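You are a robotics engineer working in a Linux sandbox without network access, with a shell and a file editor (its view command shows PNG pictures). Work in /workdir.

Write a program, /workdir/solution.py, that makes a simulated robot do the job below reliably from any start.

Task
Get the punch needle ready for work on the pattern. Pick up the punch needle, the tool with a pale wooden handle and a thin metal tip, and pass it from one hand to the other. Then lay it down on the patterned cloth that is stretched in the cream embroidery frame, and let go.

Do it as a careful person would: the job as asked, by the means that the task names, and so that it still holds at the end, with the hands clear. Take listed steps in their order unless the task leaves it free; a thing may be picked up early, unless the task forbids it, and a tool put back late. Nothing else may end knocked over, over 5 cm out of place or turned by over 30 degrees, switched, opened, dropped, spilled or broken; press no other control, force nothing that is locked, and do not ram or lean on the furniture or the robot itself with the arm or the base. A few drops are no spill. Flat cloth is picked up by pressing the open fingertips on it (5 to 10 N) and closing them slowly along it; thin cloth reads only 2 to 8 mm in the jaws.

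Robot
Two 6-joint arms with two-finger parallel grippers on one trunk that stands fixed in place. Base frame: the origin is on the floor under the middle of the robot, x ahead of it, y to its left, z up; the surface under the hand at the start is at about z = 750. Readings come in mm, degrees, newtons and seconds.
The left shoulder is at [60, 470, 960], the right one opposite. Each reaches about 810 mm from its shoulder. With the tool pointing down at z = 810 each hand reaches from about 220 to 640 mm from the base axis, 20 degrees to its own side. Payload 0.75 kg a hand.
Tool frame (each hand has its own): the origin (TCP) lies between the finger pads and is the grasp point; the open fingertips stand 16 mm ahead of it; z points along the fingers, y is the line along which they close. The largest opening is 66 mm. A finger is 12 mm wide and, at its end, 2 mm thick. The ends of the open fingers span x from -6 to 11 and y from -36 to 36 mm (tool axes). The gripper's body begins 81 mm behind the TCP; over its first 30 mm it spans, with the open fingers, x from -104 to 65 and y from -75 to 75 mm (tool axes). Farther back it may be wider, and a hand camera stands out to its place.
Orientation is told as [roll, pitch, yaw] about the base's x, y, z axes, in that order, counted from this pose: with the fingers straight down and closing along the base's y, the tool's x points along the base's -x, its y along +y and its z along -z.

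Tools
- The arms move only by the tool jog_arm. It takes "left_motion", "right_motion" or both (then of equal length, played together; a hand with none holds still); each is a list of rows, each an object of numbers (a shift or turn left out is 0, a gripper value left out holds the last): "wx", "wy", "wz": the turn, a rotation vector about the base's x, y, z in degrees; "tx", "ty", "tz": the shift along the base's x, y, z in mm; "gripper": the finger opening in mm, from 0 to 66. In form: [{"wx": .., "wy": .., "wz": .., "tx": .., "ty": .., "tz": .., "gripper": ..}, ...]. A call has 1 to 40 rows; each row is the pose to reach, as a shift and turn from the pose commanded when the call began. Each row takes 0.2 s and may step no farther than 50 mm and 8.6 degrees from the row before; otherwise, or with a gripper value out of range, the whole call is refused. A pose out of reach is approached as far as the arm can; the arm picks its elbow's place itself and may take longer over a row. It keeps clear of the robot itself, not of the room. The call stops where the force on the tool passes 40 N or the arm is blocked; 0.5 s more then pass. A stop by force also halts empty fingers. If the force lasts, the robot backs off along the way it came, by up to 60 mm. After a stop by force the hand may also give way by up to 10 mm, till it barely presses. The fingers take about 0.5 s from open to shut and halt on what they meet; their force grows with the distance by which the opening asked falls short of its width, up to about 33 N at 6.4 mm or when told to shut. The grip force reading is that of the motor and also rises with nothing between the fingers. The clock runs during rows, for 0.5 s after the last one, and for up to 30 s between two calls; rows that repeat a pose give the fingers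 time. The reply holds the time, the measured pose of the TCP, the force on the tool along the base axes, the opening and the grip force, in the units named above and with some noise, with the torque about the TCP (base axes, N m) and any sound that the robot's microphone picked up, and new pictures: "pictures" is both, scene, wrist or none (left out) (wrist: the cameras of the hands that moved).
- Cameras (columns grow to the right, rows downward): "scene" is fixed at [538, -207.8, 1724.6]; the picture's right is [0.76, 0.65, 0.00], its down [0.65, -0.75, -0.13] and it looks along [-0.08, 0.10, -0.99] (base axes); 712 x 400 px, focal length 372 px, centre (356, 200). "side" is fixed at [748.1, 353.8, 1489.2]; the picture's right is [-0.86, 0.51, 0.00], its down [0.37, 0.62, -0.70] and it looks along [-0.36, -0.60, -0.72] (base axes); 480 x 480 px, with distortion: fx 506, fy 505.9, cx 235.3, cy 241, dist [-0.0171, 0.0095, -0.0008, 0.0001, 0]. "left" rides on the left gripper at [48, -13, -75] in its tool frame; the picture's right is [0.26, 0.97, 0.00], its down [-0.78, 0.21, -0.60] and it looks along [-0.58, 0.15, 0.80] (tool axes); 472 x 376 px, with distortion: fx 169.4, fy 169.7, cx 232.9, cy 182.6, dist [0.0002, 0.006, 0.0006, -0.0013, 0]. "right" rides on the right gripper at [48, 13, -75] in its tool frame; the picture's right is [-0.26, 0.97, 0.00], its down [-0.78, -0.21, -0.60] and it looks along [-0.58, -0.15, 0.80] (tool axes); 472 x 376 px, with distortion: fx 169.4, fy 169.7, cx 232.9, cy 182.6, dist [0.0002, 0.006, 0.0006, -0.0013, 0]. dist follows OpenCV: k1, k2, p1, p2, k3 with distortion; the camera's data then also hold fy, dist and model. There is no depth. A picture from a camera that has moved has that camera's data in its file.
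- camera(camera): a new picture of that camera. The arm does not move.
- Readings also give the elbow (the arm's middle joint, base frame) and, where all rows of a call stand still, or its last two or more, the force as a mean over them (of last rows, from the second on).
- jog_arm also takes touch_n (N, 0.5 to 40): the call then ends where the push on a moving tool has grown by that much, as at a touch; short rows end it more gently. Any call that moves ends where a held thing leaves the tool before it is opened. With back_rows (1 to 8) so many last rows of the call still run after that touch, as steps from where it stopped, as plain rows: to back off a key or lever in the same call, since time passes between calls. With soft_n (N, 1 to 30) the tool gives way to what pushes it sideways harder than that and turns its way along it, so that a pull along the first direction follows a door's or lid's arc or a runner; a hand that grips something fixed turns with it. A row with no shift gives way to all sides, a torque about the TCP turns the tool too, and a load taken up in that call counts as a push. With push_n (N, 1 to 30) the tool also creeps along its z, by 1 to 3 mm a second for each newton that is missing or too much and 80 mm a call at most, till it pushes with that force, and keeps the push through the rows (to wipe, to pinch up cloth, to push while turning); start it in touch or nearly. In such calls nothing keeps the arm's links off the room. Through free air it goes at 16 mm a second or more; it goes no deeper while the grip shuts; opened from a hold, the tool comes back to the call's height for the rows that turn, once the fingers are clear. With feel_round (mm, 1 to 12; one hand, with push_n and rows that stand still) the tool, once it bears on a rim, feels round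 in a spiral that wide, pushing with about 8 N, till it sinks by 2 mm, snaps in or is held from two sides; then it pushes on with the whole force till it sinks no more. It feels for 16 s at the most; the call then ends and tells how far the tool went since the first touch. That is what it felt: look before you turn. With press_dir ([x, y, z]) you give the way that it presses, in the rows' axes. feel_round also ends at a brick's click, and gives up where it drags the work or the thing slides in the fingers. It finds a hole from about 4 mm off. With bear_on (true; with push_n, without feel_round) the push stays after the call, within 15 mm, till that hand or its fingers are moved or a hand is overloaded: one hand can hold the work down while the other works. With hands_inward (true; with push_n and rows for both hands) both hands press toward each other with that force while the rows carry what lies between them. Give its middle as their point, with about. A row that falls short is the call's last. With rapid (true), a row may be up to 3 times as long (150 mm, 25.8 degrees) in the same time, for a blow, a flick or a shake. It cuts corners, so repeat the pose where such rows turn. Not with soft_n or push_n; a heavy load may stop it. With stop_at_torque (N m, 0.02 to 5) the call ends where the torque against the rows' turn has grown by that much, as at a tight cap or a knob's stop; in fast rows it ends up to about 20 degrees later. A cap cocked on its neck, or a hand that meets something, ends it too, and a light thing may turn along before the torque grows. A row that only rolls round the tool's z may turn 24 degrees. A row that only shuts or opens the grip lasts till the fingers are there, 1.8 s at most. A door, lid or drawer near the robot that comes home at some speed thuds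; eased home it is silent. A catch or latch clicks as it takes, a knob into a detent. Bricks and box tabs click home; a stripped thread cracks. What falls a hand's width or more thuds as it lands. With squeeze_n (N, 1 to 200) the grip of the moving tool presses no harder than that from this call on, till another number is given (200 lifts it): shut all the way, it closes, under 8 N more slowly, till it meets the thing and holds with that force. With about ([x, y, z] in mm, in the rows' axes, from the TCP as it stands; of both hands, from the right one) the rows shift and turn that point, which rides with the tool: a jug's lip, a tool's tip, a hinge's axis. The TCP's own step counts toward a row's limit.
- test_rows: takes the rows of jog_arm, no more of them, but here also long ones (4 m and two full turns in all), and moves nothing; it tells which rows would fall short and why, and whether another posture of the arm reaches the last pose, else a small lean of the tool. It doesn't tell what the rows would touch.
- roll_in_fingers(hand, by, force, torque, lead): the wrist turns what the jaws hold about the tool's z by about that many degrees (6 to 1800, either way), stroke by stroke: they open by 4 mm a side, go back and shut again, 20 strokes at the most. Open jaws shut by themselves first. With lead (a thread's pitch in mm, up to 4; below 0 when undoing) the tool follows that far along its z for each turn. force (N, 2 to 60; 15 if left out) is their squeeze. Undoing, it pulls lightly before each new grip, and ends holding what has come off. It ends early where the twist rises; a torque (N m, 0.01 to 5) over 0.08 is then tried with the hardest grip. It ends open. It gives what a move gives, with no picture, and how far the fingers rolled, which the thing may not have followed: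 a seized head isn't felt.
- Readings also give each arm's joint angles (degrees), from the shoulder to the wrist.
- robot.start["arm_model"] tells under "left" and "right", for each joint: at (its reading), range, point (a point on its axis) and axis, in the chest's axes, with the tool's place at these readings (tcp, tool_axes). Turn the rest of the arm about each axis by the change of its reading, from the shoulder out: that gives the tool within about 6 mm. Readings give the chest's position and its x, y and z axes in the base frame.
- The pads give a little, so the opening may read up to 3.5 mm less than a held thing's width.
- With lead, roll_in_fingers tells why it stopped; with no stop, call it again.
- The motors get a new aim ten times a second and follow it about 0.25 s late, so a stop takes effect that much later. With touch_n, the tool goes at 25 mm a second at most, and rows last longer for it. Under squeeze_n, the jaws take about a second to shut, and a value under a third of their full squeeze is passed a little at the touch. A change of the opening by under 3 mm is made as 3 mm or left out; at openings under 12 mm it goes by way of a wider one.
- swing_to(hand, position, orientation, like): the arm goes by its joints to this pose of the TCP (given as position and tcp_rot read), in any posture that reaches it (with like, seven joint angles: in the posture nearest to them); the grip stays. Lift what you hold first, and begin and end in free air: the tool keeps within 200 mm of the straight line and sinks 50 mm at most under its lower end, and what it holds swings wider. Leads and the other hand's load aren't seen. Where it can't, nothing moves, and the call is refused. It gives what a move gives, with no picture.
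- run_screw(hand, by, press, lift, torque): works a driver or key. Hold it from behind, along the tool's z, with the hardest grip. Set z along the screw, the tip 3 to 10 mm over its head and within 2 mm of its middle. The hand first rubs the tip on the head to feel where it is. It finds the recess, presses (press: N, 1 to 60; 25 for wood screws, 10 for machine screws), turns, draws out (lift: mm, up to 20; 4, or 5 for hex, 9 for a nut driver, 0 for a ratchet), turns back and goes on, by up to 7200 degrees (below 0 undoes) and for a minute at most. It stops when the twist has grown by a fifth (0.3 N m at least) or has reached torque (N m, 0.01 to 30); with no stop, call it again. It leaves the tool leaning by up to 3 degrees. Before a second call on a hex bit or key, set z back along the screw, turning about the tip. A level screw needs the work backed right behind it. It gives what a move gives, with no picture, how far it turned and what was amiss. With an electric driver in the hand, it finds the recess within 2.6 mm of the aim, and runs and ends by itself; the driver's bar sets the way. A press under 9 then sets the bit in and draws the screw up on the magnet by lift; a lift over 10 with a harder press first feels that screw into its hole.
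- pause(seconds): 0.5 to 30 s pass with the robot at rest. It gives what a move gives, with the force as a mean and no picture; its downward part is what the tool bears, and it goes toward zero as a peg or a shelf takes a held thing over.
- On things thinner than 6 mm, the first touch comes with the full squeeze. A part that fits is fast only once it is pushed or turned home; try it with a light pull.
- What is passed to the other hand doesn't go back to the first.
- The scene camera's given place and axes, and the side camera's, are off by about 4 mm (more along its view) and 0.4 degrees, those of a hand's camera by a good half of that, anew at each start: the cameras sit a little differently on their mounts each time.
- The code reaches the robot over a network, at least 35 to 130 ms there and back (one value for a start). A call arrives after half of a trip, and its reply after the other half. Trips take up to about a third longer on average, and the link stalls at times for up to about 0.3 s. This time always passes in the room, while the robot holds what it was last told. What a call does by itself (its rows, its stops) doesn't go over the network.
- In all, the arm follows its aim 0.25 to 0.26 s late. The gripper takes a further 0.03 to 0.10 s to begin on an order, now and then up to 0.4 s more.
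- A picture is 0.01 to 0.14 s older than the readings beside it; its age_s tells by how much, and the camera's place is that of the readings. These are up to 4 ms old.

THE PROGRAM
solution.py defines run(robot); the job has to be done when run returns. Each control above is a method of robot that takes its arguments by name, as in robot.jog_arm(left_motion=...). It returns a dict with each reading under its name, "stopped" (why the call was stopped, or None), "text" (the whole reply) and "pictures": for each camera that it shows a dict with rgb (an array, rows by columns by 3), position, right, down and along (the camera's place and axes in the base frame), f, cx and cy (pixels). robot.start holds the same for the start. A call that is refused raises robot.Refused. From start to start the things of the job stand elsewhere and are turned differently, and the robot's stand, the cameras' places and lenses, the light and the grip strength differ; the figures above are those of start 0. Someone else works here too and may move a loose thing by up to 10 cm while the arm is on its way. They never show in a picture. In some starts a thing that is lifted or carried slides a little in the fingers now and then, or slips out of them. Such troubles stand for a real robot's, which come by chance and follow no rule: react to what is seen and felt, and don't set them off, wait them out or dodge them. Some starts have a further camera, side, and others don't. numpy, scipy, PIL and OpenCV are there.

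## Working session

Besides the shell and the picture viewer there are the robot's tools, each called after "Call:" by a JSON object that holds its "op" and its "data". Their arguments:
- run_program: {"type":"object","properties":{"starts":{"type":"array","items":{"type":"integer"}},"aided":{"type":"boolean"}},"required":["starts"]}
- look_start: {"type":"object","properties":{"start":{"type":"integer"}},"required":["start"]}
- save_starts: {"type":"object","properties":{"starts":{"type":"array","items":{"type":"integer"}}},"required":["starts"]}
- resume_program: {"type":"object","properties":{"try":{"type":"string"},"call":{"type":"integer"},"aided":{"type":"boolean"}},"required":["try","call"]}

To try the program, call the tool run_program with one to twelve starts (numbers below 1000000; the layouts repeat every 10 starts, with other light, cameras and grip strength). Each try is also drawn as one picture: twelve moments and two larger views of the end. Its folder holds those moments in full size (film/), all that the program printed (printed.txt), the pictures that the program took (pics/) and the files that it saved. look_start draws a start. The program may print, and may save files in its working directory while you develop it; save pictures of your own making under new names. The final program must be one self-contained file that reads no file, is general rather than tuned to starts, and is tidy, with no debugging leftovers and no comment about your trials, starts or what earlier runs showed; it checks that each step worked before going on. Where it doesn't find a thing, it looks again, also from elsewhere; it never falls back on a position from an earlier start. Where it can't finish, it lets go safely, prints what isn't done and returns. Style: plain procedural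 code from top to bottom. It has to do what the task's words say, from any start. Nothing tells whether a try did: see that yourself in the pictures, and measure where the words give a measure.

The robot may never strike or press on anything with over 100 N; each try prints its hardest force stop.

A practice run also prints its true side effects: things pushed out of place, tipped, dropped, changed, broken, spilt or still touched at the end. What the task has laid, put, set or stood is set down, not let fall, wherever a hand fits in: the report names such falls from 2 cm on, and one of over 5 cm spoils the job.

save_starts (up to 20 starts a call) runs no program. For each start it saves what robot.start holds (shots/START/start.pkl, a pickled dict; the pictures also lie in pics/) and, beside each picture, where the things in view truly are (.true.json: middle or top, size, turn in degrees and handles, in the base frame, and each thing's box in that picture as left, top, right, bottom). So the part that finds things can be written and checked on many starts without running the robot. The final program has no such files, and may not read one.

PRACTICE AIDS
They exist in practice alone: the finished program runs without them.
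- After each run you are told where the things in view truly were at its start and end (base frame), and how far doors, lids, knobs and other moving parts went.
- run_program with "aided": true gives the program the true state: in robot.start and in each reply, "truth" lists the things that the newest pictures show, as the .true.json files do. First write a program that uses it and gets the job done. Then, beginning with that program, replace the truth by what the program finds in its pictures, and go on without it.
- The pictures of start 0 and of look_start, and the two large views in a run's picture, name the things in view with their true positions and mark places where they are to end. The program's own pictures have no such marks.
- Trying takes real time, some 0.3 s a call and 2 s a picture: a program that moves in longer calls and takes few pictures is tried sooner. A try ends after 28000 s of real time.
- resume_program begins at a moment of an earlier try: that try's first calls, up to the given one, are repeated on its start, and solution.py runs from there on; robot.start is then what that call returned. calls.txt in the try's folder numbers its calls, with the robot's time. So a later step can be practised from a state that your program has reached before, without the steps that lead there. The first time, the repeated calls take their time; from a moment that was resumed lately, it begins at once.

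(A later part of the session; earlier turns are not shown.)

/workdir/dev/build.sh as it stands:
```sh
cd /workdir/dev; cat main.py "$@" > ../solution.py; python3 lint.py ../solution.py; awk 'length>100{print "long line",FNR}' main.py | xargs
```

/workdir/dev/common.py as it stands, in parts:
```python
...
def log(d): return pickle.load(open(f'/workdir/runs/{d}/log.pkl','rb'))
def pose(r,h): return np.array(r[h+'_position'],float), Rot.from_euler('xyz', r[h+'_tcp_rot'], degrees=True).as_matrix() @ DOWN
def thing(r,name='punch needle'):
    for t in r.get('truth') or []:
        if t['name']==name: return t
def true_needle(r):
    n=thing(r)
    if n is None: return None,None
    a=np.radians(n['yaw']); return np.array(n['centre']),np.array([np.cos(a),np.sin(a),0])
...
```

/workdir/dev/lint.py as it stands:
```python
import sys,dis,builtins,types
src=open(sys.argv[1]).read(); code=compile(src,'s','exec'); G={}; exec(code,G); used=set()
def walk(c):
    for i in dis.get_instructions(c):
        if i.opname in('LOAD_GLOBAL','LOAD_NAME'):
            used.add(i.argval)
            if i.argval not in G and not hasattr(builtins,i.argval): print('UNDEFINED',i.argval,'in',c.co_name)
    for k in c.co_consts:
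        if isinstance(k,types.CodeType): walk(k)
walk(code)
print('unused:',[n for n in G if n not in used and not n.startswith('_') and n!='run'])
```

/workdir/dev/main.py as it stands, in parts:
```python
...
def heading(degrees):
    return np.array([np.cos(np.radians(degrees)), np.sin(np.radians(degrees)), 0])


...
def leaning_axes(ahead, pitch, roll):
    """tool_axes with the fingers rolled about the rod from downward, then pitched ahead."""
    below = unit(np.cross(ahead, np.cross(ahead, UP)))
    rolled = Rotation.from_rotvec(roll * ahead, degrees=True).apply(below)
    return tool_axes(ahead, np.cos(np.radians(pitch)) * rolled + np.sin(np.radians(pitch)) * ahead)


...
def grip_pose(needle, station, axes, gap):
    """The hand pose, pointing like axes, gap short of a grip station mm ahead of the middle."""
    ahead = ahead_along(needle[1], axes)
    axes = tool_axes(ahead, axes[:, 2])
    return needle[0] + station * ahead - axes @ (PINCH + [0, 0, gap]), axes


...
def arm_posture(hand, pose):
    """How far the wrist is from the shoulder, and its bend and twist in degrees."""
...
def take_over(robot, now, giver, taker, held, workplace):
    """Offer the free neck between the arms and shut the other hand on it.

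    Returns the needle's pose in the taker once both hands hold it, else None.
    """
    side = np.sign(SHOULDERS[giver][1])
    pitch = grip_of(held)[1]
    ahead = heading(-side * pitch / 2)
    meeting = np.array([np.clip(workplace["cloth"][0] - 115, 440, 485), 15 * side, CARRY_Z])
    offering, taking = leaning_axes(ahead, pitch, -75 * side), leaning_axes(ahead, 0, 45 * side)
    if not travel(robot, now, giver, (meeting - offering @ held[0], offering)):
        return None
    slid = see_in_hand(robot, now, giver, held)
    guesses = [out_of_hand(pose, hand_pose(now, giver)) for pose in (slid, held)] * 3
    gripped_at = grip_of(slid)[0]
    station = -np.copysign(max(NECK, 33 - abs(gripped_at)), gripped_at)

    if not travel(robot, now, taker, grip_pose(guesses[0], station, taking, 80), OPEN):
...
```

Call:
{"op": "run_program", "data": {"starts": [330,331,332,333,334,335,336,337,338,339], "aided": true}}

```text
start 330: the program ran to its end; ended at 134 s after 79 calls; force stops 0; side effects: none; picture: runs/019_start330/film.png
truly, at the start (base frame, mm): punch needle middle [496.0, 45.0, 764.0], turned 151.0 degrees; stretched cloth top [553.0, -264.0, 810.0], turned -90.0 degrees; embroidery frame middle [555.0, -270.0, 787.0], turned -90.0 degrees; white yarn middle [556.0, 263.0, 753.0]
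truly, at the end (base frame, mm): punch needle middle [556.0, -262.0, 824.0], turned -166.0 degrees; stretched cloth top [553.0, -264.0, 810.0], turned -90.0 degrees; embroidery frame middle [555.0, -270.0, 787.0], turned -90.0 degrees; pen pot middle [440.0, 475.0, 799.0], turned -90.0 degrees; white yarn middle [556.0, 263.0, 753.0]; dial middle [580.0, 475.0, 798.0], turned to 0.0 degrees (shut 0.0, open 355.0); kitchen timer middle [580.0, 475.0, 767.0], turned -70.0 degrees; yarn skein middle [755.0, 255.0, 798.0], turned -90.0 degrees
truly, parts that move: dial turns from 0 (shut) to 355 (open) degrees: 0 at the start, 0 to 0 on the way, 0 at the end
r pass_ove thdraw 0
Done: the needle was passed from hand to hand and lies on the pattern.

start 331: the program ran to its end; ended at 162 s after 86 calls; force stops 0; side effects: none; picture: runs/019_start331/film.png
truly, at the start (base frame, mm): punch needle middle [530.0, 60.0, 764.0], turned -46.0 degrees; stretched cloth top [553.0, -314.0, 810.0], turned -90.0 degrees; embroidery frame middle [555.0, -321.0, 787.0], turned -90.0 degrees; white yarn middle [556.0, 213.0, 753.0]; pen pot middle [440.0, 425.0, 799.0], turned -90.0 degrees; dial middle [580.0, 425.0, 798.0], turned to 0.0 degrees (shut 0.0, open 355.0)
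truly, at the end (base frame, mm): punch needle middle [549.0, -314.0, 824.0], turned 12.0 degrees; stretched cloth top [553.0, -314.0, 810.0], turned -90.0 degrees; pen pot middle [440.0, 425.0, 799.0], turned -90.0 degrees; embroidery frame middle [555.0, -321.0, 787.0], turned -90.0 degrees; white yarn middle [556.0, 213.0, 753.0]; yarn skein middle [755.0, 205.0, 798.0], turned -90.0 degrees
truly, parts that move: dial turns from 0 (shut) to 355 (open) degrees: 0 at the start, 0 to 0 on the way, 0 at the end
r lay_on_p travel 0.35
Done: the needle was passed from hand to hand and lies on the pattern.

start 332: the program ran to its end; ended at 135 s after 79 calls; force stops 0; side effects: none; picture: runs/019_start332/film.png
truly, at the start (base frame, mm): punch needle middle [552.0, 162.0, 764.0], turned 34.0 degrees; stretched cloth top [553.0, -314.0, 810.0], turned -90.0 degrees; embroidery frame middle [555.0, -321.0, 787.0], turned -90.0 degrees; white yarn middle [556.0, 213.0, 753.0]; pen pot middle [440.0, 425.0, 799.0], turned -90.0 degrees
truly, at the end (base frame, mm): punch needle middle [554.0, -325.0, 824.0], turned 13.0 degrees; stretched cloth top [553.0, -315.0, 810.0], turned -90.0 degrees; pen pot middle [440.0, 425.0, 799.0], turned -90.0 degrees; embroidery frame middle [555.0, -321.0, 787.0], turned -90.0 degrees; dial middle [580.0, 425.0, 798.0], turned to 0.0 degrees (shut 0.0, open 355.0); white yarn middle [556.0, 213.0, 753.0]; kitchen timer middle [580.0, 425.0, 767.0], turned -70.0 degrees; yarn skein middle [755.0, 205.0, 798.0], turned -90.0 degrees
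truly, parts that move: dial turns from 0 (shut) to 355 (open) degrees: 0 at the start, 0 to 0 on the way, 0 at the end
r pass_ove thdraw 0
Done: the needle was passed from hand to hand and lies on the pattern.

start 333: the program ran to its end; ended at 126 s after 77 calls; force stops 0; side effects: none; picture: runs/019_start333/film.png
truly, at the start (base frame, mm): punch needle middle [431.0, 109.0, 764.0], turned -82.0 degrees; stretched cloth top [503.0, -264.0, 810.0], turned -90.0 degrees; embroidery frame middle [505.0, -271.0, 787.0], turned -90.0 degrees; white yarn middle [506.0, 263.0, 753.0]
truly, at the end (base frame, mm): punch needle middle [504.0, -278.0, 824.0], turned 30.0 degrees; stretched cloth top [503.0, -265.0, 810.0], turned -90.0 degrees; embroidery frame middle [505.0, -271.0, 787.0], turned -90.0 degrees; pen pot middle [390.0, 475.0, 799.0], turned -90.0 degrees; white yarn middle [506.0, 263.0, 753.0]; dial middle [530.0, 475.0, 798.0], turned to 0.0 degrees (shut 0.0, open 355.0); kitchen timer middle [530.0, 475.0, 767.0], turned -70.0 degrees; yarn skein middle [705.0, 255.0, 798.0], turned -90.0 degrees
truly, parts that move: dial turns from 0 (shut) to 355 (open) degrees: 0 at the start, 0 to 0 on the way, 0 at the end
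r lay_on_p travel 0.7
Done: the needle was passed from hand to hand and lies on the pattern.

start 334: the program ran to its end; ended at 95 s after 52 calls; force stops 0; side effects: needle on the floor; picture: runs/019_start334/film.png
truly, at the start (base frame, mm): punch needle middle [395.0, 64.0, 764.0], turned 114.0 degrees; stretched cloth top [553.0, -264.0, 810.0], turned -90.0 degrees; embroidery frame middle [555.0, -271.0, 787.0], turned -90.0 degrees; white yarn middle [556.0, 263.0, 753.0]; marker pen middle [720.0, 69.0, 759.0], turned -90.0 degrees
truly, at the end (base frame, mm): punch needle middle [256.0, -22.0, 44.0], turned -131.0 degrees; stretched cloth top [553.0, -264.0, 810.0], turned -90.0 degrees; embroidery frame middle [555.0, -271.0, 787.0], turned -90.0 degrees; pen pot middle [440.0, 475.0, 799.0], turned -90.0 degrees; white yarn middle [556.0, 263.0, 753.0]; dial middle [580.0, 475.0, 798.0], turned to 0.0 degrees (shut 0.0, open 355.0); kitchen timer middle [580.0, 475.0, 767.0], turned -70.0 degrees; yarn skein middle [755.0, 255.0, 798.0], turned -90.0 degrees
truly, parts that move: dial turns from 0 (shut) to 355 (open) degrees: 0 at the start, 0 to 0 on the way, 0 at the end
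l take_ove t_jaws 0
The needle did not get to the other hand; starting over.
Not done: the needle was not passed to the other hand, nor laid on the pattern.

start 335: the program ran to its end; ended at 186 s after 104 calls; force stops 0; side effects: none; picture: runs/019_start335/film.png
truly, at the start (base frame, mm): punch needle middle [475.0, 116.0, 764.0], turned -165.0 degrees; stretched cloth top [553.0, -314.0, 810.0], turned -90.0 degrees; embroidery frame middle [555.0, -321.0, 787.0], turned -90.0 degrees; white yarn middle [556.0, 213.0, 753.0]; pen pot middle [440.0, 425.0, 799.0], turned -90.0 degrees
truly, at the end (base frame, mm): punch needle middle [560.0, -321.0, 824.0], turned 133.0 degrees; stretched cloth top [552.0, -315.0, 810.0], turned -90.0 degrees; pen pot middle [440.0, 425.0, 799.0], turned -90.0 degrees; embroidery frame middle [555.0, -321.0, 787.0], turned -90.0 degrees; dial middle [580.0, 425.0, 798.0], turned to 0.0 degrees (shut 0.0, open 355.0); white yarn middle [556.0, 213.0, 753.0]; kitchen timer middle [580.0, 425.0, 767.0], turned -70.0 degrees; yarn skein middle [755.0, 205.0, 798.0], turned -90.0 degrees
truly, parts that move: dial turns from 0 (shut) to 355 (open) degrees: 0 at the start, 0 to 0 on the way, 0 at the end
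l take_ove e/move 0
The needle did not get to the other hand; starting over.
Done: the needle was passed from hand to hand and lies on the pattern.

start 336: the program ran to its end; ended at 129 s after 83 calls; force stops 0; side effects: none; picture: runs/019_start336/film.png
truly, at the start (base frame, mm): punch needle middle [431.0, 126.0, 764.0], turned 160.0 degrees; stretched cloth top [503.0, -314.0, 810.0], turned -90.0 degrees; embroidery frame middle [505.0, -320.0, 787.0], turned -90.0 degrees; white yarn middle [506.0, 213.0, 753.0]; pen pot middle [390.0, 425.0, 799.0], turned -90.0 degrees; marker pen middle [670.0, 19.0, 759.0], turned -90.0 degrees; dial middle [530.0, 425.0, 798.0], turned to 0.0 degrees (shut 0.0, open 355.0); yarn skein middle [705.0, 205.0, 798.0], turned -90.0 degrees; kitchen timer middle [530.0, 425.0, 767.0], turned -70.0 degrees
truly, at the end (base frame, mm): punch needle middle [505.0, -316.0, 824.0], turned -164.0 degrees; stretched cloth top [503.0, -315.0, 810.0], turned -90.0 degrees; pen pot middle [390.0, 425.0, 799.0], turned -90.0 degrees; embroidery frame middle [505.0, -321.0, 787.0], turned -90.0 degrees; dial middle [530.0, 425.0, 798.0], turned to 0.0 degrees (shut 0.0, open 355.0); white yarn middle [506.0, 213.0, 753.0]; kitchen timer middle [530.0, 425.0, 767.0], turned -70.0 degrees; yarn skein middle [705.0, 205.0, 798.0], turned -90.0 degrees; lint roller middle [700.0, 425.0, 776.0], turned -6.0 degrees
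truly, parts that move: dial turns from 0 (shut) to 355 (open) degrees: 0 at the start, 0 to 0 on the way, 0 at the end
r set_down /lower 0
Done: the needle was passed from hand to hand and lies on the pattern.

start 337: the program ran to its end; ended at 121 s after 74 calls; force stops 0; side effects: none; picture: runs/019_start337/film.png
truly, at the start (base frame, mm): punch needle middle [444.0, 141.0, 764.0], turned 165.0 degrees; stretched cloth top [503.0, -264.0, 810.0], turned -90.0 degrees; embroidery frame middle [505.0, -271.0, 787.0], turned -90.0 degrees; white yarn middle [506.0, 263.0, 753.0]; pen pot middle [390.0, 475.0, 799.0], turned -90.0 degrees; marker pen middle [670.0, 69.0, 759.0], turned -90.0 degrees; yarn skein middle [705.0, 255.0, 798.0], turned -90.0 degrees; dial middle [530.0, 475.0, 798.0], turned to 0.0 degrees (shut 0.0, open 355.0)
truly, at the end (base frame, mm): punch needle middle [502.0, -269.0, 824.0], turned -148.0 degrees; stretched cloth top [503.0, -264.0, 810.0], turned -90.0 degrees; embroidery frame middle [505.0, -270.0, 787.0], turned -90.0 degrees; pen pot middle [390.0, 475.0, 799.0], turned -90.0 degrees; white yarn middle [506.0, 263.0, 753.0]; dial middle [530.0, 475.0, 798.0], turned to 0.0 degrees (shut 0.0, open 355.0); kitchen timer middle [530.0, 475.0, 767.0], turned -70.0 degrees; yarn skein middle [705.0, 255.0, 798.0], turned -90.0 degrees
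truly, parts that move: dial turns from 0 (shut) to 355 (open) degrees: 0 at the start, 0 to 0 on the way, 0 at the end
l pick_up/ e/move 0.7
The left hand did not get the needle; looking again.
Done: the needle was passed from hand to hand and lies on the pattern.

start 338: the program ran to its end; ended at 135 s after 73 calls; force stops 0; side effects: none; picture: runs/019_start338/film.png
truly, at the start (base frame, mm): punch needle middle [544.0, 135.0, 764.0], turned 92.0 degrees; stretched cloth top [603.0, -265.0, 810.0], turned -90.0 degrees; embroidery frame middle [605.0, -271.0, 787.0], turned -90.0 degrees; white yarn middle [606.0, 263.0, 753.0]; pen pot middle [490.0, 475.0, 799.0], turned -90.0 degrees; dial middle [630.0, 475.0, 798.0], turned to 0.0 degrees (shut 0.0, open 355.0)
truly, at the end (base frame, mm): punch needle middle [603.0, -271.0, 824.0], turned 129.0 degrees; stretched cloth top [602.0, -265.0, 810.0], turned -90.0 degrees; pen pot middle [490.0, 475.0, 799.0], turned -90.0 degrees; embroidery frame middle [605.0, -271.0, 787.0], turned -90.0 degrees; white yarn middle [606.0, 263.0, 753.0]; dial middle [630.0, 475.0, 798.0], turned to 0.0 degrees (shut 0.0, open 355.0); kitchen timer middle [630.0, 475.0, 767.0], turned -70.0 degrees
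truly, parts that move: dial turns from 0 (shut) to 355 (open) degrees: 0 at the start, 0 to 0 on the way, 0 at the end
l take_ove e/move 0.6
The needle did not get to the other hand; starting over.
Done: the needle was passed from hand to hand and lies on the pattern.

start 339: the program ran to its end; ended at 100 s after 51 calls; force stops 0; side effects: needle on the floor; picture: runs/019_start339/film.png
truly, at the start (base frame, mm): punch needle middle [557.0, 114.0, 764.0], turned 118.0 degrees; stretched cloth top [553.0, -264.0, 810.0], turned -90.0 degrees; embroidery frame middle [555.0, -271.0, 787.0], turned -90.0 degrees; white yarn middle [556.0, 263.0, 753.0]
truly, at the end (base frame, mm): punch needle middle [369.0, -99.0, 14.0], turned -33.0 degrees; stretched cloth top [553.0, -264.0, 810.0], turned -90.0 degrees; pen pot middle [440.0, 475.0, 799.0], turned -90.0 degrees; embroidery frame middle [555.0, -271.0, 787.0], turned -90.0 degrees; white yarn middle [556.0, 263.0, 753.0]; dial middle [580.0, 475.0, 798.0], turned to 0.0 degrees (shut 0.0, open 355.0); kitchen timer middle [580.0, 475.0, 767.0], turned -70.0 degrees; yarn skein middle [755.0, 255.0, 798.0], turned -90.0 degrees
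truly, parts that move: dial turns from 0 (shut) to 355 (open) degrees: 0 at the start, 0 to 0 on the way, 0 at the end
l take_ove e/move 0
The needle did not get to the other hand; starting over.
Not done: the needle was not passed to the other hand, nor laid on the pattern.
```

```bash
cd /workdir/dev; python3 summ.py 019 | cut -c1-330; for s in 334 339; do python3 show.py 019_start$s | cut -c1-170 | grep -B4 -A6 "mark DROP"; done; python3 - <<'E'
from common import *
for n in ('011','019'):
  for d in sorted(glob.glob(f'/workdir/runs/{n}_*')):
    L=log(os.path.basename(d)); i=[j for j,x in enumerate(L) if x[0]=='note' and x[1]=='mark'][0]
    b=[true_needle(x[2]) for x in L[:i] if x[0]!='note' and thing(x[2])][-1]
    a=[true_needle(x[2]) for x in L[i:] if x[0]=='camera' and x[1]['camera']=='scene'][0]
    print(d[-3:],thing(L[0][2],'stretched cloth').get('top',thing(L[0][2],'stretched cloth').get('centre')),b[0],b[1],'->',*a)
E
```

```text
start330 t134 F27  M(555,-266) S0.91 l0.76 l0.65 l0.58 low(-6,F8,764) H(-18,z-2,p24,w24) H(-19,z0,p20,w24) r0.46 r0.53 <<DROP>> M(553,-267) S0.89 r0.64 r0.53 r0.44 low(1,F9,764) H(-20,z4,p30,w17) M(555,-266) H(-19,z4,p28,w17) low(-4,F8,818) M(553,-267) S0.68 | r pass_ove thdraw 0 Done: the needle was p
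start331 t162 F34  M(543,-309) S0.88 l0.69 l0.65 l0.61 low(-3,F10,764) H(-21,z7,p8,w11) H(-23,z11,p16,w11) r0.55 r0.47 <<DROP>> M(547,-311) S0.67 S0.60 S0.06 S0.67 S0.52 S0.05 S0.66 S0.55 S0.05 r0.45 r0.40 r0.28 low(10,F12,761) H(-24,z17,p14,w11) M(547,-312) H(-25,z19,p14,w11) low(-5,F6,822) M(547,-311) S0.69 | r lay_on_p travel
start332 t135 F26  M(552,-323) S0.89 l0.85 l0.78 l0.69 low(0,F10,764) H(-18,z6,p0,w11) H(-18,z10,p-3,w11) r0.47 r0.41 <<DROP>> M(552,-323) S0.89 r0.78 r0.61 r0.52 low(4,F9,764) H(-16,z7,p9,w11) M(552,-323) H(-16,z7,p10,w11) low(-8,F7,821) M(552,-323) S0.65 | r pass_ove thdraw 0 Done: the needle was p
start333 t126 F34  M(507,-267) S0.90 l0.81 l0.73 l0.62 low(-5,F8,764) H(-17,z6,p-6,w11) H(-17,z6,p-6,w11) r0.43 r0.50 <<DROP>> M(504,-266) S0.71 r0.67 r0.70 r0.66 low(-5,F14,821) H(-19,z4,p-4,w9) M(504,-269) H(-19,z5,p-5,w9) low(-6,F8,821) M(507,-267) S0.71 | r lay_on_p travel 0.7 Done: the needle was p
start334 t95 F20  M(552,-269) S0.86 l0.67 l0.65 l0.66 low(-6,F6,764) H(-20,z0,p1,w16) H(-20,z12,p-9,w16) r0.51 r0.54 <<DROP>> S0.04 S0.13 S0.17 S0.00 S0.13 S0.09 S0.00 S0.15 S0.07 | l take_ove t_jaws 0 The needle did not get Not done: the needle w
start335 t185 F28  M(555,-315) S0.89 l0.86 l0.81 l0.74 low(-4,F6,764) H(-20,z4,p5,w16) H(-21,z11,p3,w16) r0.52 <<DROP>> r-0.18 S0.62 S0.21 S0.55 S0.62 S0.20 S0.45 S0.61 S0.20 S0.96 l0.73 l0.59 low(-2,F6,764) H(-20,z11,p5,w16) H(-20,z17,p2,w16) r0.50 r0.48 M(558,-318) H(21,z5,p-2,w12) low(-3,F7,821) M(556,-317) S0.67 | l take_ove
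start336 t129 F20  M(504,-317) S0.92 l0.85 l0.84 l0.79 low(-9,F5,764) H(-20,z-1,p1,w15) H(-20,z-1,p6,w15) r0.50 r0.46 M(504,-318) H(21,z5,p1,w10) <<DROP>> low(FAIL 36,F-0,824) M(504,-317) S0.75 r0.68 r0.69 r0.62 low(-9,F13,820) H(-20,z2,p2,w16) M(503,-319) H(-20,z3,p1,w16) low(-5,F5,822) M(504,-317) S0.74 | r set_down /lower 0 D
start337 t121 F25  M(495,-270) S0.88 l0.85 l0.82 l0.77 low(-4,F6,764) <<DROP>> S0.88 l0.84 l0.80 l0.75 low(-5,F8,764) H(-20,z6,p3,w16) H(-21,z10,p-5,w16) r0.49 r0.48 M(498,-267) H(21,z3,p1,w10) low(-4,F6,821) M(492,-271) S0.77 | l pick_up/ e/move 0.7 The left hand did not  Done: the needle was p
start338 t135 F24  M(606,-272) S0.80 l0.73 l0.62 l0.54 low(2,F7,764) H(-25,z10,p19,w16) <<DROP>> S0.89 l0.59 l0.38 l0.25 low(-2,F7,764) H(-28,z-6,p42,w24) H(-19,z5,p45,w24) r0.42 r0.43 M(607,-272) H(17,z5,p6,w9) low(-7,F10,823) M(606,-272) S0.58 | l take_ove e/move 0.6 The needle did not get Done: the needle was p
start339 t100 F21  M(556,-272) S0.89 l0.58 l0.44 l0.38 low(-1,F9,764) H(-22,z5,p21,w17) H(-20,z6,p19,w17) r0.35 <<DROP>> r-0.17 S0.22 S0.12 S0.13 S0.21 S0.09 S0.15 S0.26 S0.07 S0.30 | l take_ove e/move 0 The needle did not get Not done: the needle w
26 pass_over/take_over/settle/move t42.0 R [467 -24 917] F[-15.1 -12.7   0.6] w51.9  true [445  11 885] -179
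27 pass_over/take_over/see_near right true [445  11 885] -179
       see_near 0.54 [445.5  11.9 883.7] yaw 175 pitch -1
28 pass_over/take_over/settle/move t45.0 R [467   7 886] F[-13.2 -11.2   2.3] w51.9  true [445  11 885] -179
       mark DROP
29 pass_over/take_over/set_jaws/hook t46.4 L [418  15 879] F[-4.1  3.3  3.7] w45.2  true [267  10 153] 63
30 pass_over/take_over/set_jaws/hook t48.9 L [420  12 884] F[ 1.4 -2.7  4.6] w45.2  true [266 -10  44] -132
31 pass_over/take_over/set_jaws/hook t50.3 L [420  12 883] F[ 1.8 -1.4  3.4] w0.0  true [266 -10  44] -132
32 pass_over/take_over/set_jaws t52.4 R [468   8 887] F[-8.7 -7.9  2.7] w0.0  true [266 -10  44] -132
33 pass_over/release/set_jaws t55.0 R [468   8 887] F[-3.3 -3.8  1.7] w42.1  true [266 -11  44] -132
34 pass_over/release/withdraw/settle/move t57.7 R [468 -67 948] F[13.9 10.7 -3.7] w42.1  true [266 -11  44] -131
       see_in_hand [-16.   -2.7  12.1] [ 70.8   0.  -19.2]
25 pass_over/take_over/travel/settle/move t42.5 R [444 -54 944] F[-10.8  -9.9   0.9] w52.0  true [407  -1 865] 164
26 pass_over/take_over/see_near right true [407  -1 865] 164
       see_near 0.35 [404.3   0.7 860.4] yaw 170 pitch 2
       mark DROP
27 pass_over/take_over/settle/move/hook t45.1 L [418  23 881] F[-2.8  0.4  4. ] w44.8  true [379 -56  28] -28
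28 pass_over/take_over/settle/move/hook t47.7 L [421  22 885] F[ 2.9 -2.8  4.9] w44.8  true [357 -89  14] -33
29 pass_over/take_over/settle/move/hook t49.1 L [421  22 885] F[ 2.3 -2.4  3.7] w0.0  true [356 -91  14] -33
30 pass_over/take_over/settle/move t51.7 R [424 -34 899] F[2.7 0.7 6. ] w52.0  true [356 -91  14] -33
31 pass_over/take_over/see_near right true [356 -91  14] -33
       see_near -0.17 [401.1   7.7 866.5] yaw 165 pitch 9
210 [553.0, -264.0, 810.0] [496.  45. 764.] [-0.9  0.5  0. ] -> [496.  47. 764.] [-0.9  0.5  0. ]
211 [553.0, -314.0, 810.0] [530.  61. 868.] [ 0.7 -0.7  0. ] -> [474. -75. 764.] [1.  0.3 0. ]
212 [553.0, -314.0, 810.0] [471.  27. 880.] [1.  0.1 0. ] -> [448. -65. 764.] [0.9 0.5 0. ]
213 [503.0, -264.0, 810.0] [390.  13. 868.] [ 1. -0.  0.] -> [330.   3. 761.] [1.  0.2 0. ]
214 [553.0, -264.0, 810.0] [436.  18. 878.] [-1. -0.  0.] -> [690. 422. 764.] [-0.7  0.7  0. ]
215 [553.0, -314.0, 810.0] [431.  20. 877.] [-1.  0.  0.] -> [416. -41. 784.] [-0.2 -1.   0. ]
216 [503.0, -314.0, 810.0] [376.  25. 872.] [-1. -0.  0.] -> [ 490. -253.  824.] [-0.9 -0.4  0. ]
217 [503.0, -264.0, 810.0] [380.  17. 880.] [-1.  0.  0.] -> [ 180. -117.   60.] [0.5 0.8 0. ]
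218 [603.0, -264.0, 810.0] [479.  31. 880.] [-1.  0.  0.] -> [452. -40. 764.] [-1.   0.1  0. ]
219 [553.0, -264.0, 810.0] [ 564. -265.  858.] [-0.2  1.   0. ] -> [ 556. -264.  824.] [-0.3  1.   0. ]
330 [553.0, -264.0, 810.0] [437.  17. 869.] [-1.   0.1  0. ] -> [417.  62. 764.] [-1.  -0.2  0. ]
331 [553.0, -314.0, 810.0] [447.  11. 880.] [ 1.  -0.1  0. ] -> [372. 205. 761.] [0.8 0.6 0. ]
332 [553.0, -314.0, 810.0] [468.  25. 880.] [1.  0.1 0. ] -> [468.  -7. 764.] [0.3 1.  0. ]
333 [503.0, -264.0, 810.0] [434.  14. 861.] [ 1.  -0.1  0. ] -> [ 489. -225.  824.] [0.9 0.5 0. ]
334 [553.0, -264.0, 810.0] [430.  11. 885.] [-1. -0.  0.] -> [256. -22.  44.] [-0.7 -0.8  0. ]
335 [553.0, -314.0, 810.0] [429.  20. 873.] [-1.  0.  0.] -> [393. -67. 764.] [-1.  -0.2  0. ]
336 [503.0, -314.0, 810.0] [ 509. -316.  862.] [-1.  -0.3  0. ] -> [ 512. -313.  824.] [-0.9 -0.3  0. ]
337 [503.0, -264.0, 810.0] [445. 140. 764.] [-1.   0.3  0. ] -> [448. 142. 764.] [-1.   0.3  0. ]
338 [603.0, -265.0, 810.0] [541. 134. 875.] [-0.  1.  0.] -> [592. 124. 764.] [-0.7  0.7  0. ]
339 [553.0, -264.0, 810.0] [393.   3. 865.] [-1.   0.3  0. ] -> [369. -99.  14.] [ 0.8 -0.5  0. ]
```

View /workdir/runs/019_start339/film.png

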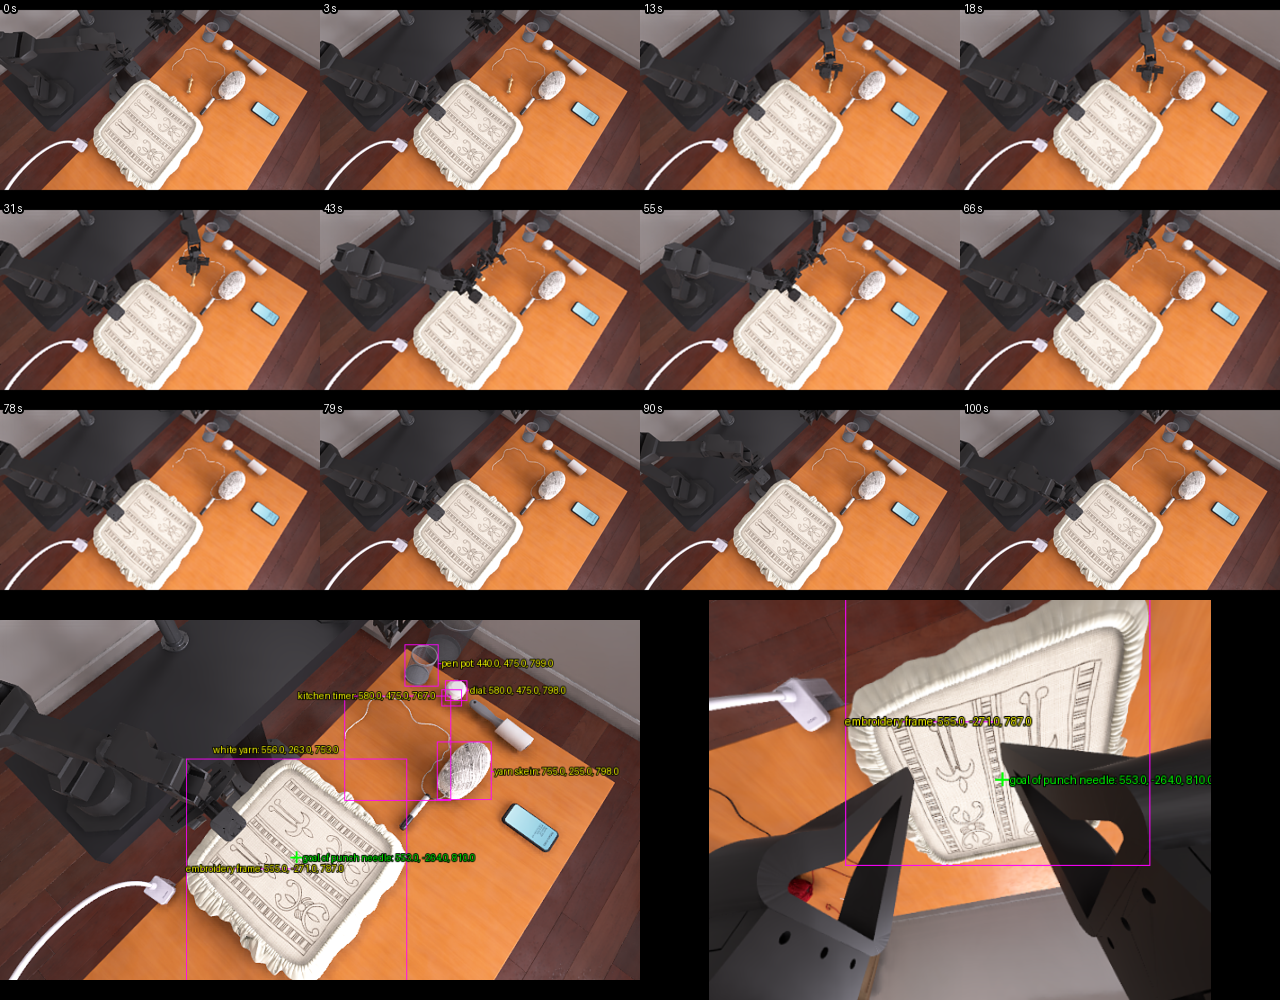

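```bash
cd /workdir/dev; python3 - <<'E'
from common import *
import main as V
rows=[]
for d in sorted(glob.glob('/workdir/runs/0*')):
    if not os.path.exists(d+'/log.pkl') or int(os.path.basename(d)[:3])<7: continue
    L=log(os.path.basename(d))
    for n,k,r in L:
        if n=='jog_arm' and 'tag' in r and 'hook' not in r['tag']:
            for h in('left','right'):
                if h+'_motion' in k:
                    st,b,tw=V.arm_posture(h,pose(r,h)); rows.append((r['tag'].startswith('pass_over'),h=='left',st,b,np.linalg.norm(r[h+'_force']),bool(r['stopped'])))
                    if r['stopped']: print(d[-12:],r['tag'],h,round(st),round(b),r['stopped'][:80])
R=np.array(rows,float)
for p in (1,0):
  for left in (1,0):
    for lo in range(440,600,20):
        m=(R[:,0]==p)&(R[:,1]==left)&(R[:,2]>=lo)&(R[:,2]<lo+20)
        if m.sum(): print('pass' if p else 'other','L' if left else 'R',lo,m.sum(),'bend',R[m,3].min().round(),'F',np.percentile(R[m,4],[50,90,100]))
E
```

```text
011_start211 fetch/close_in/settle/move left 542 26 stopped in row 5 (left hand): the force on the tool passed its limit at 40 N (th
011_start211 fetch/close_in/settle/move left 537 24 stopped in row 5 (left hand): the force on the tool passed its limit at 40 N (th
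011_start212 fetch/pick_up/set_jaws left 567 37 stopped in row 1 (left hand): the force on the tool passed its limit at 40 N (th
013_start212 fetch/pick_up/settle/move left 559 44 stopped in row 11 (left hand): the force on the tool passed its limit at 40 N (t
013_start212 fetch/pick_up/settle/move left 558 44 stopped in row 7 (left hand): the force on the tool passed its limit at 40 N (th
pass L 440 65 bend 42.0 F [ 7.5 15.5 18.5]
pass L 460 14 bend 43.0 F [10.5 15.8 16.4]
pass L 480 3 bend 47.0 F [14.9 15.  15. ]
pass L 520 1 bend 57.0 F [25.6 25.6 25.6]
pass L 540 1 bend 59.0 F [23.8 23.8 23.8]
pass L 580 1 bend 73.0 F [23.4 23.4 23.4]
pass R 440 19 bend 26.0 F [10.5 16.  16.8]
pass R 460 49 bend 24.0 F [15.6 16.9 18. ]
pass R 480 56 bend 18.0 F [16.9 19.2 21.3]
pass R 500 64 bend 27.0 F [18.3 21.1 24.7]
pass R 520 63 bend 31.0 F [19.8 22.4 24.6]
pass R 540 36 bend 31.0 F [19.2 22.8 24.3]
pass R 560 5 bend 45.0 F [21.7 23.8 24.2]
other L 440 79 bend 34.0 F [12.9 17.9 18.8]
other L 460 127 bend 15.0 F [ 9.1 17.3 19.9]
other L 480 157 bend 17.0 F [ 9.7 18.1 23.4]
other L 500 407 bend 20.0 F [10.7 19.2 24.7]
other L 520 776 bend 20.0 F [12.  21.8 32.5]
other L 540 239 bend 21.0 F [10.  22.5 29.1]
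other L 560 42 bend 37.0 F [13.3 27.6 33.6]
other L 580 36 bend 63.0 F [20.  31.5 33.9]
other R 440 207 bend 25.0 F [11.5 17.6 19.3]
other R 460 162 bend 46.0 F [15.4 18.2 19.6]
other R 480 101 bend 15.0 F [ 6.9 15.6 21.5]
other R 500 146 bend 51.0 F [ 7.9 19.1 23.6]
other R 520 458 bend 15.0 F [ 8.3 20.5 28.5]
other R 540 143 bend 18.0 F [ 9.6 23.6 30.3]
other R 560 35 bend 19.0 F [ 9.9 25.  33.9]
other R 580 4 bend 88.0 F [32.4 34.2 34.3]
```

```bash
cd /workdir/dev; python3 - <<'E'
s=open('main.py').read()
def rep(a,b):
    global s
    assert s.count(a)==1,(s.count(a),a)
    s=s.replace(a,b)
rep('np.clip(workplace["cloth"][0] - 115, 440, 485)','np.clip(workplace["cloth"][0] - 65, 460, 510)')
rep('leaning_axes(ahead, 0, 45 * side)','leaning_axes(ahead, 10, 45 * side)')
open('main.py','w').write(s)
import main as V, numpy as np
for x in (460,488,510):
    for pitch in (-15,0,15,30,45):
        ahead=V.heading(-pitch/2); m=np.array([x,15,875.])
        o=V.grip_pose((m,ahead),-19.5,V.leaning_axes(ahead,pitch,-75),0); t=V.leaning_axes(ahead,10,45)
        print(x,pitch,np.round(V.arm_posture('left',o)),*[np.round(V.arm_posture('right',V.grip_pose((m,ahead),19.5,t,g))) for g in (80,0)])
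E
sh build.sh recorder.py
```

```text
460 -15 [488.  62.  65.] [503.  46. -43.] [533.  42. -47.]
460 0 [462.  55.  69.] [483.  37. -51.] [519.  34. -55.]
460 15 [439.  51.  71.] [467.  30. -60.] [508.  27. -62.]
460 30 [420.  48.  73.] [455.  22. -67.] [499.  21. -69.]
460 45 [405.  49.  74.] [447.  17. -75.] [493.  16. -76.]
488 -15 [512.  63.  63.] [525.  49. -41.] [555.  46. -45.]
488 0 [486.  56.  68.] [505.  41. -50.] [541.  38. -53.]
488 15 [462.  51.  70.] [488.  33. -58.] [528.  31. -60.]
488 30 [442.  47.  72.] [475.  26. -66.] [519.  24. -67.]
488 45 [426.  47.  74.] [466.  20. -73.] [512.  20. -74.]
510 -15 [531.  64.  62.] [543.  52. -39.] [572.  50. -44.]
510 0 [505.  57.  67.] [523.  44. -48.] [558.  42. -52.]
510 15 [481.  51.  70.] [505.  36. -57.] [545.  34. -59.]
510 30 [460.  47.  72.] [492.  28. -64.] [535.  28. -66.]
510 45 [443.  46.  73.] [482.  22. -72.] [528.  23. -73.]
unused: []
```

Call:
{"op": "run_program", "data": {"starts": [340,341,342,343,344,345,346,347,348,349], "aided": true}}

```text
start 340: the program ran to its end; ended at 99 s after 57 calls; force stops 0; side effects: none; picture: runs/020_start340/film.png
truly, at the start (base frame, mm): punch needle middle [496.0, 45.0, 764.0], turned 151.0 degrees; stretched cloth top [553.0, -264.0, 810.0], turned -90.0 degrees; pen pot middle [440.0, 475.0, 799.0], turned -90.0 degrees; embroidery frame middle [555.0, -271.0, 787.0], turned -90.0 degrees; dial middle [580.0, 475.0, 798.0], turned to 0.0 degrees (shut 0.0, open 355.0); kitchen timer middle [580.0, 475.0, 767.0], turned -70.0 degrees
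truly, at the end (base frame, mm): punch needle middle [557.0, -267.0, 824.0], turned 148.0 degrees; stretched cloth top [553.0, -265.0, 810.0], turned -90.0 degrees; embroidery frame middle [555.0, -271.0, 787.0], turned -90.0 degrees; pen pot middle [440.0, 475.0, 799.0], turned -90.0 degrees; white yarn middle [556.0, 263.0, 753.0]; dial middle [580.0, 475.0, 798.0], turned to 0.0 degrees (shut 0.0, open 355.0); kitchen timer middle [580.0, 475.0, 767.0], turned -70.0 degrees; yarn skein middle [755.0, 255.0, 798.0], turned -90.0 degrees
truly, parts that move: dial turns from 0 (shut) to 355 (open) degrees: 0 at the start, 0 to 0 on the way, 0 at the end
Done: the needle was passed from hand to hand and lies on the pattern.

start 341: the program ran to its end; ended at 97 s after 54 calls; force stops 0; side effects: none; picture: runs/020_start341/film.png
truly, at the start (base frame, mm): punch needle middle [530.0, 60.0, 764.0], turned -46.0 degrees; stretched cloth top [553.0, -314.0, 810.0], turned -90.0 degrees; pen pot middle [440.0, 425.0, 799.0], turned -90.0 degrees; embroidery frame middle [555.0, -321.0, 787.0], turned -90.0 degrees; dial middle [580.0, 425.0, 798.0], turned to 0.0 degrees (shut 0.0, open 355.0); kitchen timer middle [580.0, 425.0, 767.0], turned -70.0 degrees
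truly, at the end (base frame, mm): punch needle middle [556.0, -317.0, 824.0], turned 13.0 degrees; stretched cloth top [553.0, -315.0, 810.0], turned -90.0 degrees; pen pot middle [440.0, 425.0, 799.0], turned -90.0 degrees; embroidery frame middle [555.0, -321.0, 787.0], turned -90.0 degrees; dial middle [580.0, 425.0, 798.0], turned to 0.0 degrees (shut 0.0, open 355.0); white yarn middle [556.0, 213.0, 753.0]; kitchen timer middle [580.0, 425.0, 767.0], turned -70.0 degrees; yarn skein middle [755.0, 205.0, 798.0], turned -90.0 degrees
truly, parts that move: dial turns from 0 (shut) to 355 (open) degrees: 0 at the start, 0 to 0 on the way, 0 at the end
Done: the needle was passed from hand to hand and lies on the pattern.

start 342: the program ran to its end; ended at 98 s after 57 calls; force stops 0; side effects: none; picture: runs/020_start342/film.png
truly, at the start (base frame, mm): punch needle middle [552.0, 162.0, 764.0], turned 34.0 degrees; stretched cloth top [553.0, -314.0, 810.0], turned -90.0 degrees; white yarn middle [556.0, 213.0, 753.0]; pen pot middle [440.0, 425.0, 799.0], turned -90.0 degrees; dial middle [580.0, 425.0, 798.0], turned to 0.0 degrees (shut 0.0, open 355.0); kitchen timer middle [580.0, 425.0, 767.0], turned -70.0 degrees; embroidery frame middle [555.0, -321.0, 787.0], turned -90.0 degrees; yarn skein middle [755.0, 205.0, 798.0], turned -90.0 degrees; marker pen middle [720.0, 19.0, 759.0], turned -90.0 degrees
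truly, at the end (base frame, mm): punch needle middle [564.0, -313.0, 824.0], turned 13.0 degrees; stretched cloth top [553.0, -315.0, 810.0], turned -90.0 degrees; pen pot middle [440.0, 425.0, 799.0], turned -90.0 degrees; embroidery frame middle [555.0, -321.0, 787.0], turned -90.0 degrees; dial middle [580.0, 425.0, 798.0], turned to 0.0 degrees (shut 0.0, open 355.0); white yarn middle [556.0, 213.0, 753.0]; kitchen timer middle [580.0, 425.0, 767.0], turned -70.0 degrees; yarn skein middle [755.0, 205.0, 798.0], turned -90.0 degrees
truly, parts that move: dial turns from 0 (shut) to 355 (open) degrees: 0 at the start, 0 to 0 on the way, 0 at the end
Done: the needle was passed from hand to hand and lies on the pattern.

start 343: the program ran to its end; ended at 91 s after 53 calls; force stops 0; side effects: none; picture: runs/020_start343/film.png
truly, at the start (base frame, mm): punch needle middle [431.0, 109.0, 764.0], turned -82.0 degrees; stretched cloth top [503.0, -264.0, 810.0], turned -90.0 degrees; embroidery frame middle [505.0, -271.0, 787.0], turned -90.0 degrees; white yarn middle [506.0, 263.0, 753.0]
truly, at the end (base frame, mm): punch needle middle [506.0, -277.0, 824.0], turned 31.0 degrees; stretched cloth top [503.0, -264.0, 810.0], turned -90.0 degrees; embroidery frame middle [505.0, -270.0, 787.0], turned -90.0 degrees; pen pot middle [390.0, 475.0, 799.0], turned -90.0 degrees; white yarn middle [506.0, 263.0, 753.0]; dial middle [530.0, 475.0, 798.0], turned to 0.0 degrees (shut 0.0, open 355.0); kitchen timer middle [530.0, 475.0, 767.0], turned -70.0 degrees; yarn skein middle [705.0, 255.0, 798.0], turned -90.0 degrees
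truly, parts that move: dial turns from 0 (shut) to 355 (open) degrees: 0 at the start, 0 to 0 on the way, 0 at the end
Done: the needle was passed from hand to hand and lies on the pattern.

start 344: the program ran to its end; ended at 100 s after 59 calls; force stops 0; side effects: none; picture: runs/020_start344/film.png
truly, at the start (base frame, mm): punch needle middle [395.0, 64.0, 764.0], turned 114.0 degrees; stretched cloth top [553.0, -264.0, 810.0], turned -90.0 degrees; white yarn middle [556.0, 263.0, 753.0]; embroidery frame middle [555.0, -271.0, 787.0], turned -90.0 degrees; marker pen middle [720.0, 69.0, 759.0], turned -90.0 degrees; pen pot middle [440.0, 475.0, 799.0], turned -90.0 degrees; yarn skein middle [755.0, 255.0, 798.0], turned -90.0 degrees; dial middle [580.0, 475.0, 798.0], turned to 0.0 degrees (shut 0.0, open 355.0); kitchen timer middle [580.0, 475.0, 767.0], turned -70.0 degrees
truly, at the end (base frame, mm): punch needle middle [553.0, -275.0, 824.0], turned -161.0 degrees; stretched cloth top [553.0, -264.0, 810.0], turned -90.0 degrees; embroidery frame middle [555.0, -271.0, 787.0], turned -90.0 degrees; pen pot middle [440.0, 475.0, 799.0], turned -90.0 degrees; white yarn middle [556.0, 263.0, 753.0]; dial middle [580.0, 475.0, 798.0], turned to 0.0 degrees (shut 0.0, open 355.0); kitchen timer middle [580.0, 475.0, 767.0], turned -70.0 degrees; yarn skein middle [755.0, 255.0, 798.0], turned -90.0 degrees
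truly, parts that move: dial turns from 0 (shut) to 355 (open) degrees: 0 at the start, 0 to 0 on the way, 0 at the end
Done: the needle was passed from hand to hand and lies on the pattern.

start 345: the program ran to its end; ended at 101 s after 58 calls; force stops 0; side effects: none; picture: runs/020_start345/film.png
truly, at the start (base frame, mm): punch needle middle [475.0, 116.0, 764.0], turned -165.0 degrees; stretched cloth top [553.0, -314.0, 810.0], turned -90.0 degrees; embroidery frame middle [555.0, -321.0, 787.0], turned -90.0 degrees; white yarn middle [556.0, 213.0, 753.0]
truly, at the end (base frame, mm): punch needle middle [556.0, -319.0, 824.0], turned -167.0 degrees; stretched cloth top [553.0, -314.0, 810.0], turned -90.0 degrees; pen pot middle [440.0, 425.0, 799.0], turned -90.0 degrees; embroidery frame middle [555.0, -320.0, 787.0], turned -90.0 degrees; dial middle [580.0, 425.0, 798.0], turned to 0.0 degrees (shut 0.0, open 355.0); white yarn middle [556.0, 213.0, 753.0]; kitchen timer middle [580.0, 425.0, 767.0], turned -70.0 degrees; yarn skein middle [755.0, 205.0, 798.0], turned -90.0 degrees
truly, parts that move: dial turns from 0 (shut) to 355 (open) degrees: 0 at the start, 0 to 0 on the way, 0 at the end
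Done: the needle was passed from hand to hand and lies on the pattern.

start 346: the program ran to its end; ended at 92 s after 53 calls; force stops 0; side effects: none; picture: runs/020_start346/film.png
truly, at the start (base frame, mm): punch needle middle [431.0, 126.0, 764.0], turned 160.0 degrees; stretched cloth top [503.0, -314.0, 810.0], turned -90.0 degrees; embroidery frame middle [505.0, -321.0, 787.0], turned -90.0 degrees; white yarn middle [506.0, 213.0, 753.0]; pen pot middle [390.0, 425.0, 799.0], turned -90.0 degrees
truly, at the end (base frame, mm): punch needle middle [500.0, -317.0, 824.0], turned -165.0 degrees; stretched cloth top [503.0, -314.0, 810.0], turned -90.0 degrees; pen pot middle [390.0, 425.0, 799.0], turned -90.0 degrees; embroidery frame middle [505.0, -321.0, 787.0], turned -90.0 degrees; dial middle [530.0, 425.0, 798.0], turned to 0.0 degrees (shut 0.0, open 355.0); white yarn middle [506.0, 213.0, 753.0]; yarn skein middle [705.0, 205.0, 798.0], turned -90.0 degrees
truly, parts that move: dial turns from 0 (shut) to 355 (open) degrees: 0 at the start, 0 to 0 on the way, 0 at the end
Done: the needle was passed from hand to hand and lies on the pattern.

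start 347: the program ran to its end; ended at 96 s after 56 calls; force stops 0; side effects: none; picture: runs/020_start347/film.png
truly, at the start (base frame, mm): punch needle middle [444.0, 141.0, 764.0], turned 165.0 degrees; stretched cloth top [503.0, -264.0, 810.0], turned -90.0 degrees; embroidery frame middle [505.0, -270.0, 787.0], turned -90.0 degrees; white yarn middle [506.0, 263.0, 753.0]; pen pot middle [390.0, 475.0, 799.0], turned -90.0 degrees; marker pen middle [670.0, 69.0, 759.0], turned -90.0 degrees; yarn skein middle [705.0, 255.0, 798.0], turned -90.0 degrees; dial middle [530.0, 475.0, 798.0], turned to 0.0 degrees (shut 0.0, open 355.0)
truly, at the end (base frame, mm): punch needle middle [505.0, -278.0, 824.0], turned -148.0 degrees; stretched cloth top [503.0, -264.0, 810.0], turned -90.0 degrees; embroidery frame middle [505.0, -270.0, 787.0], turned -90.0 degrees; pen pot middle [390.0, 475.0, 799.0], turned -90.0 degrees; white yarn middle [506.0, 263.0, 753.0]; dial middle [530.0, 475.0, 798.0], turned to 0.0 degrees (shut 0.0, open 355.0); kitchen timer middle [530.0, 475.0, 767.0], turned -70.0 degrees; yarn skein middle [705.0, 255.0, 798.0], turned -90.0 degrees
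truly, parts that move: dial turns from 0 (shut) to 355 (open) degrees: 0 at the start, 0 to 0 on the way, 0 at the end
Done: the needle was passed from hand to hand and lies on the pattern.

start 348: the program ran to its end; ended at 95 s after 50 calls; force stops 0; side effects: none; picture: runs/020_start348/film.png
truly, at the start (base frame, mm): punch needle middle [544.0, 135.0, 764.0], turned 92.0 degrees; stretched cloth top [603.0, -265.0, 810.0], turned -90.0 degrees; embroidery frame middle [605.0, -271.0, 787.0], turned -90.0 degrees; white yarn middle [606.0, 263.0, 753.0]
truly, at the end (base frame, mm): punch needle middle [611.0, -268.0, 824.0], turned -102.0 degrees; stretched cloth top [602.0, -265.0, 810.0], turned -90.0 degrees; pen pot middle [490.0, 475.0, 799.0], turned -90.0 degrees; embroidery frame middle [605.0, -271.0, 787.0], turned -90.0 degrees; white yarn middle [606.0, 263.0, 753.0]
truly, parts that move: dial turns from 0 (shut) to 355 (open) degrees: 0 at the start, 0 to 0 on the way, 0 at the end
Done: the needle was passed from hand to hand and lies on the pattern.

start 349: the program ran to its end; ended at 97 s after 57 calls; force stops 0; side effects: none; picture: runs/020_start349/film.png
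truly, at the start (base frame, mm): punch needle middle [557.0, 114.0, 764.0], turned 118.0 degrees; stretched cloth top [553.0, -264.0, 810.0], turned -90.0 degrees; embroidery frame middle [555.0, -271.0, 787.0], turned -90.0 degrees; pen pot middle [440.0, 475.0, 799.0], turned -90.0 degrees; dial middle [580.0, 475.0, 798.0], turned to 0.0 degrees (shut 0.0, open 355.0); kitchen timer middle [580.0, 475.0, 767.0], turned -70.0 degrees
truly, at the end (base frame, mm): punch needle middle [552.0, -269.0, 824.0], turned 132.0 degrees; stretched cloth top [552.0, -265.0, 810.0], turned -90.0 degrees; pen pot middle [440.0, 475.0, 799.0], turned -90.0 degrees; embroidery frame middle [555.0, -271.0, 787.0], turned -90.0 degrees; white yarn middle [556.0, 263.0, 753.0]; dial middle [580.0, 475.0, 798.0], turned to 0.0 degrees (shut 0.0, open 355.0); kitchen timer middle [580.0, 475.0, 767.0], turned -70.0 degrees; yarn skein middle [755.0, 255.0, 798.0], turned -90.0 degrees
truly, parts that move: dial turns from 0 (shut) to 355 (open) degrees: 0 at the start, 0 to 0 on the way, 0 at the end
Done: the needle was passed from hand to hand and lies on the pattern.
```

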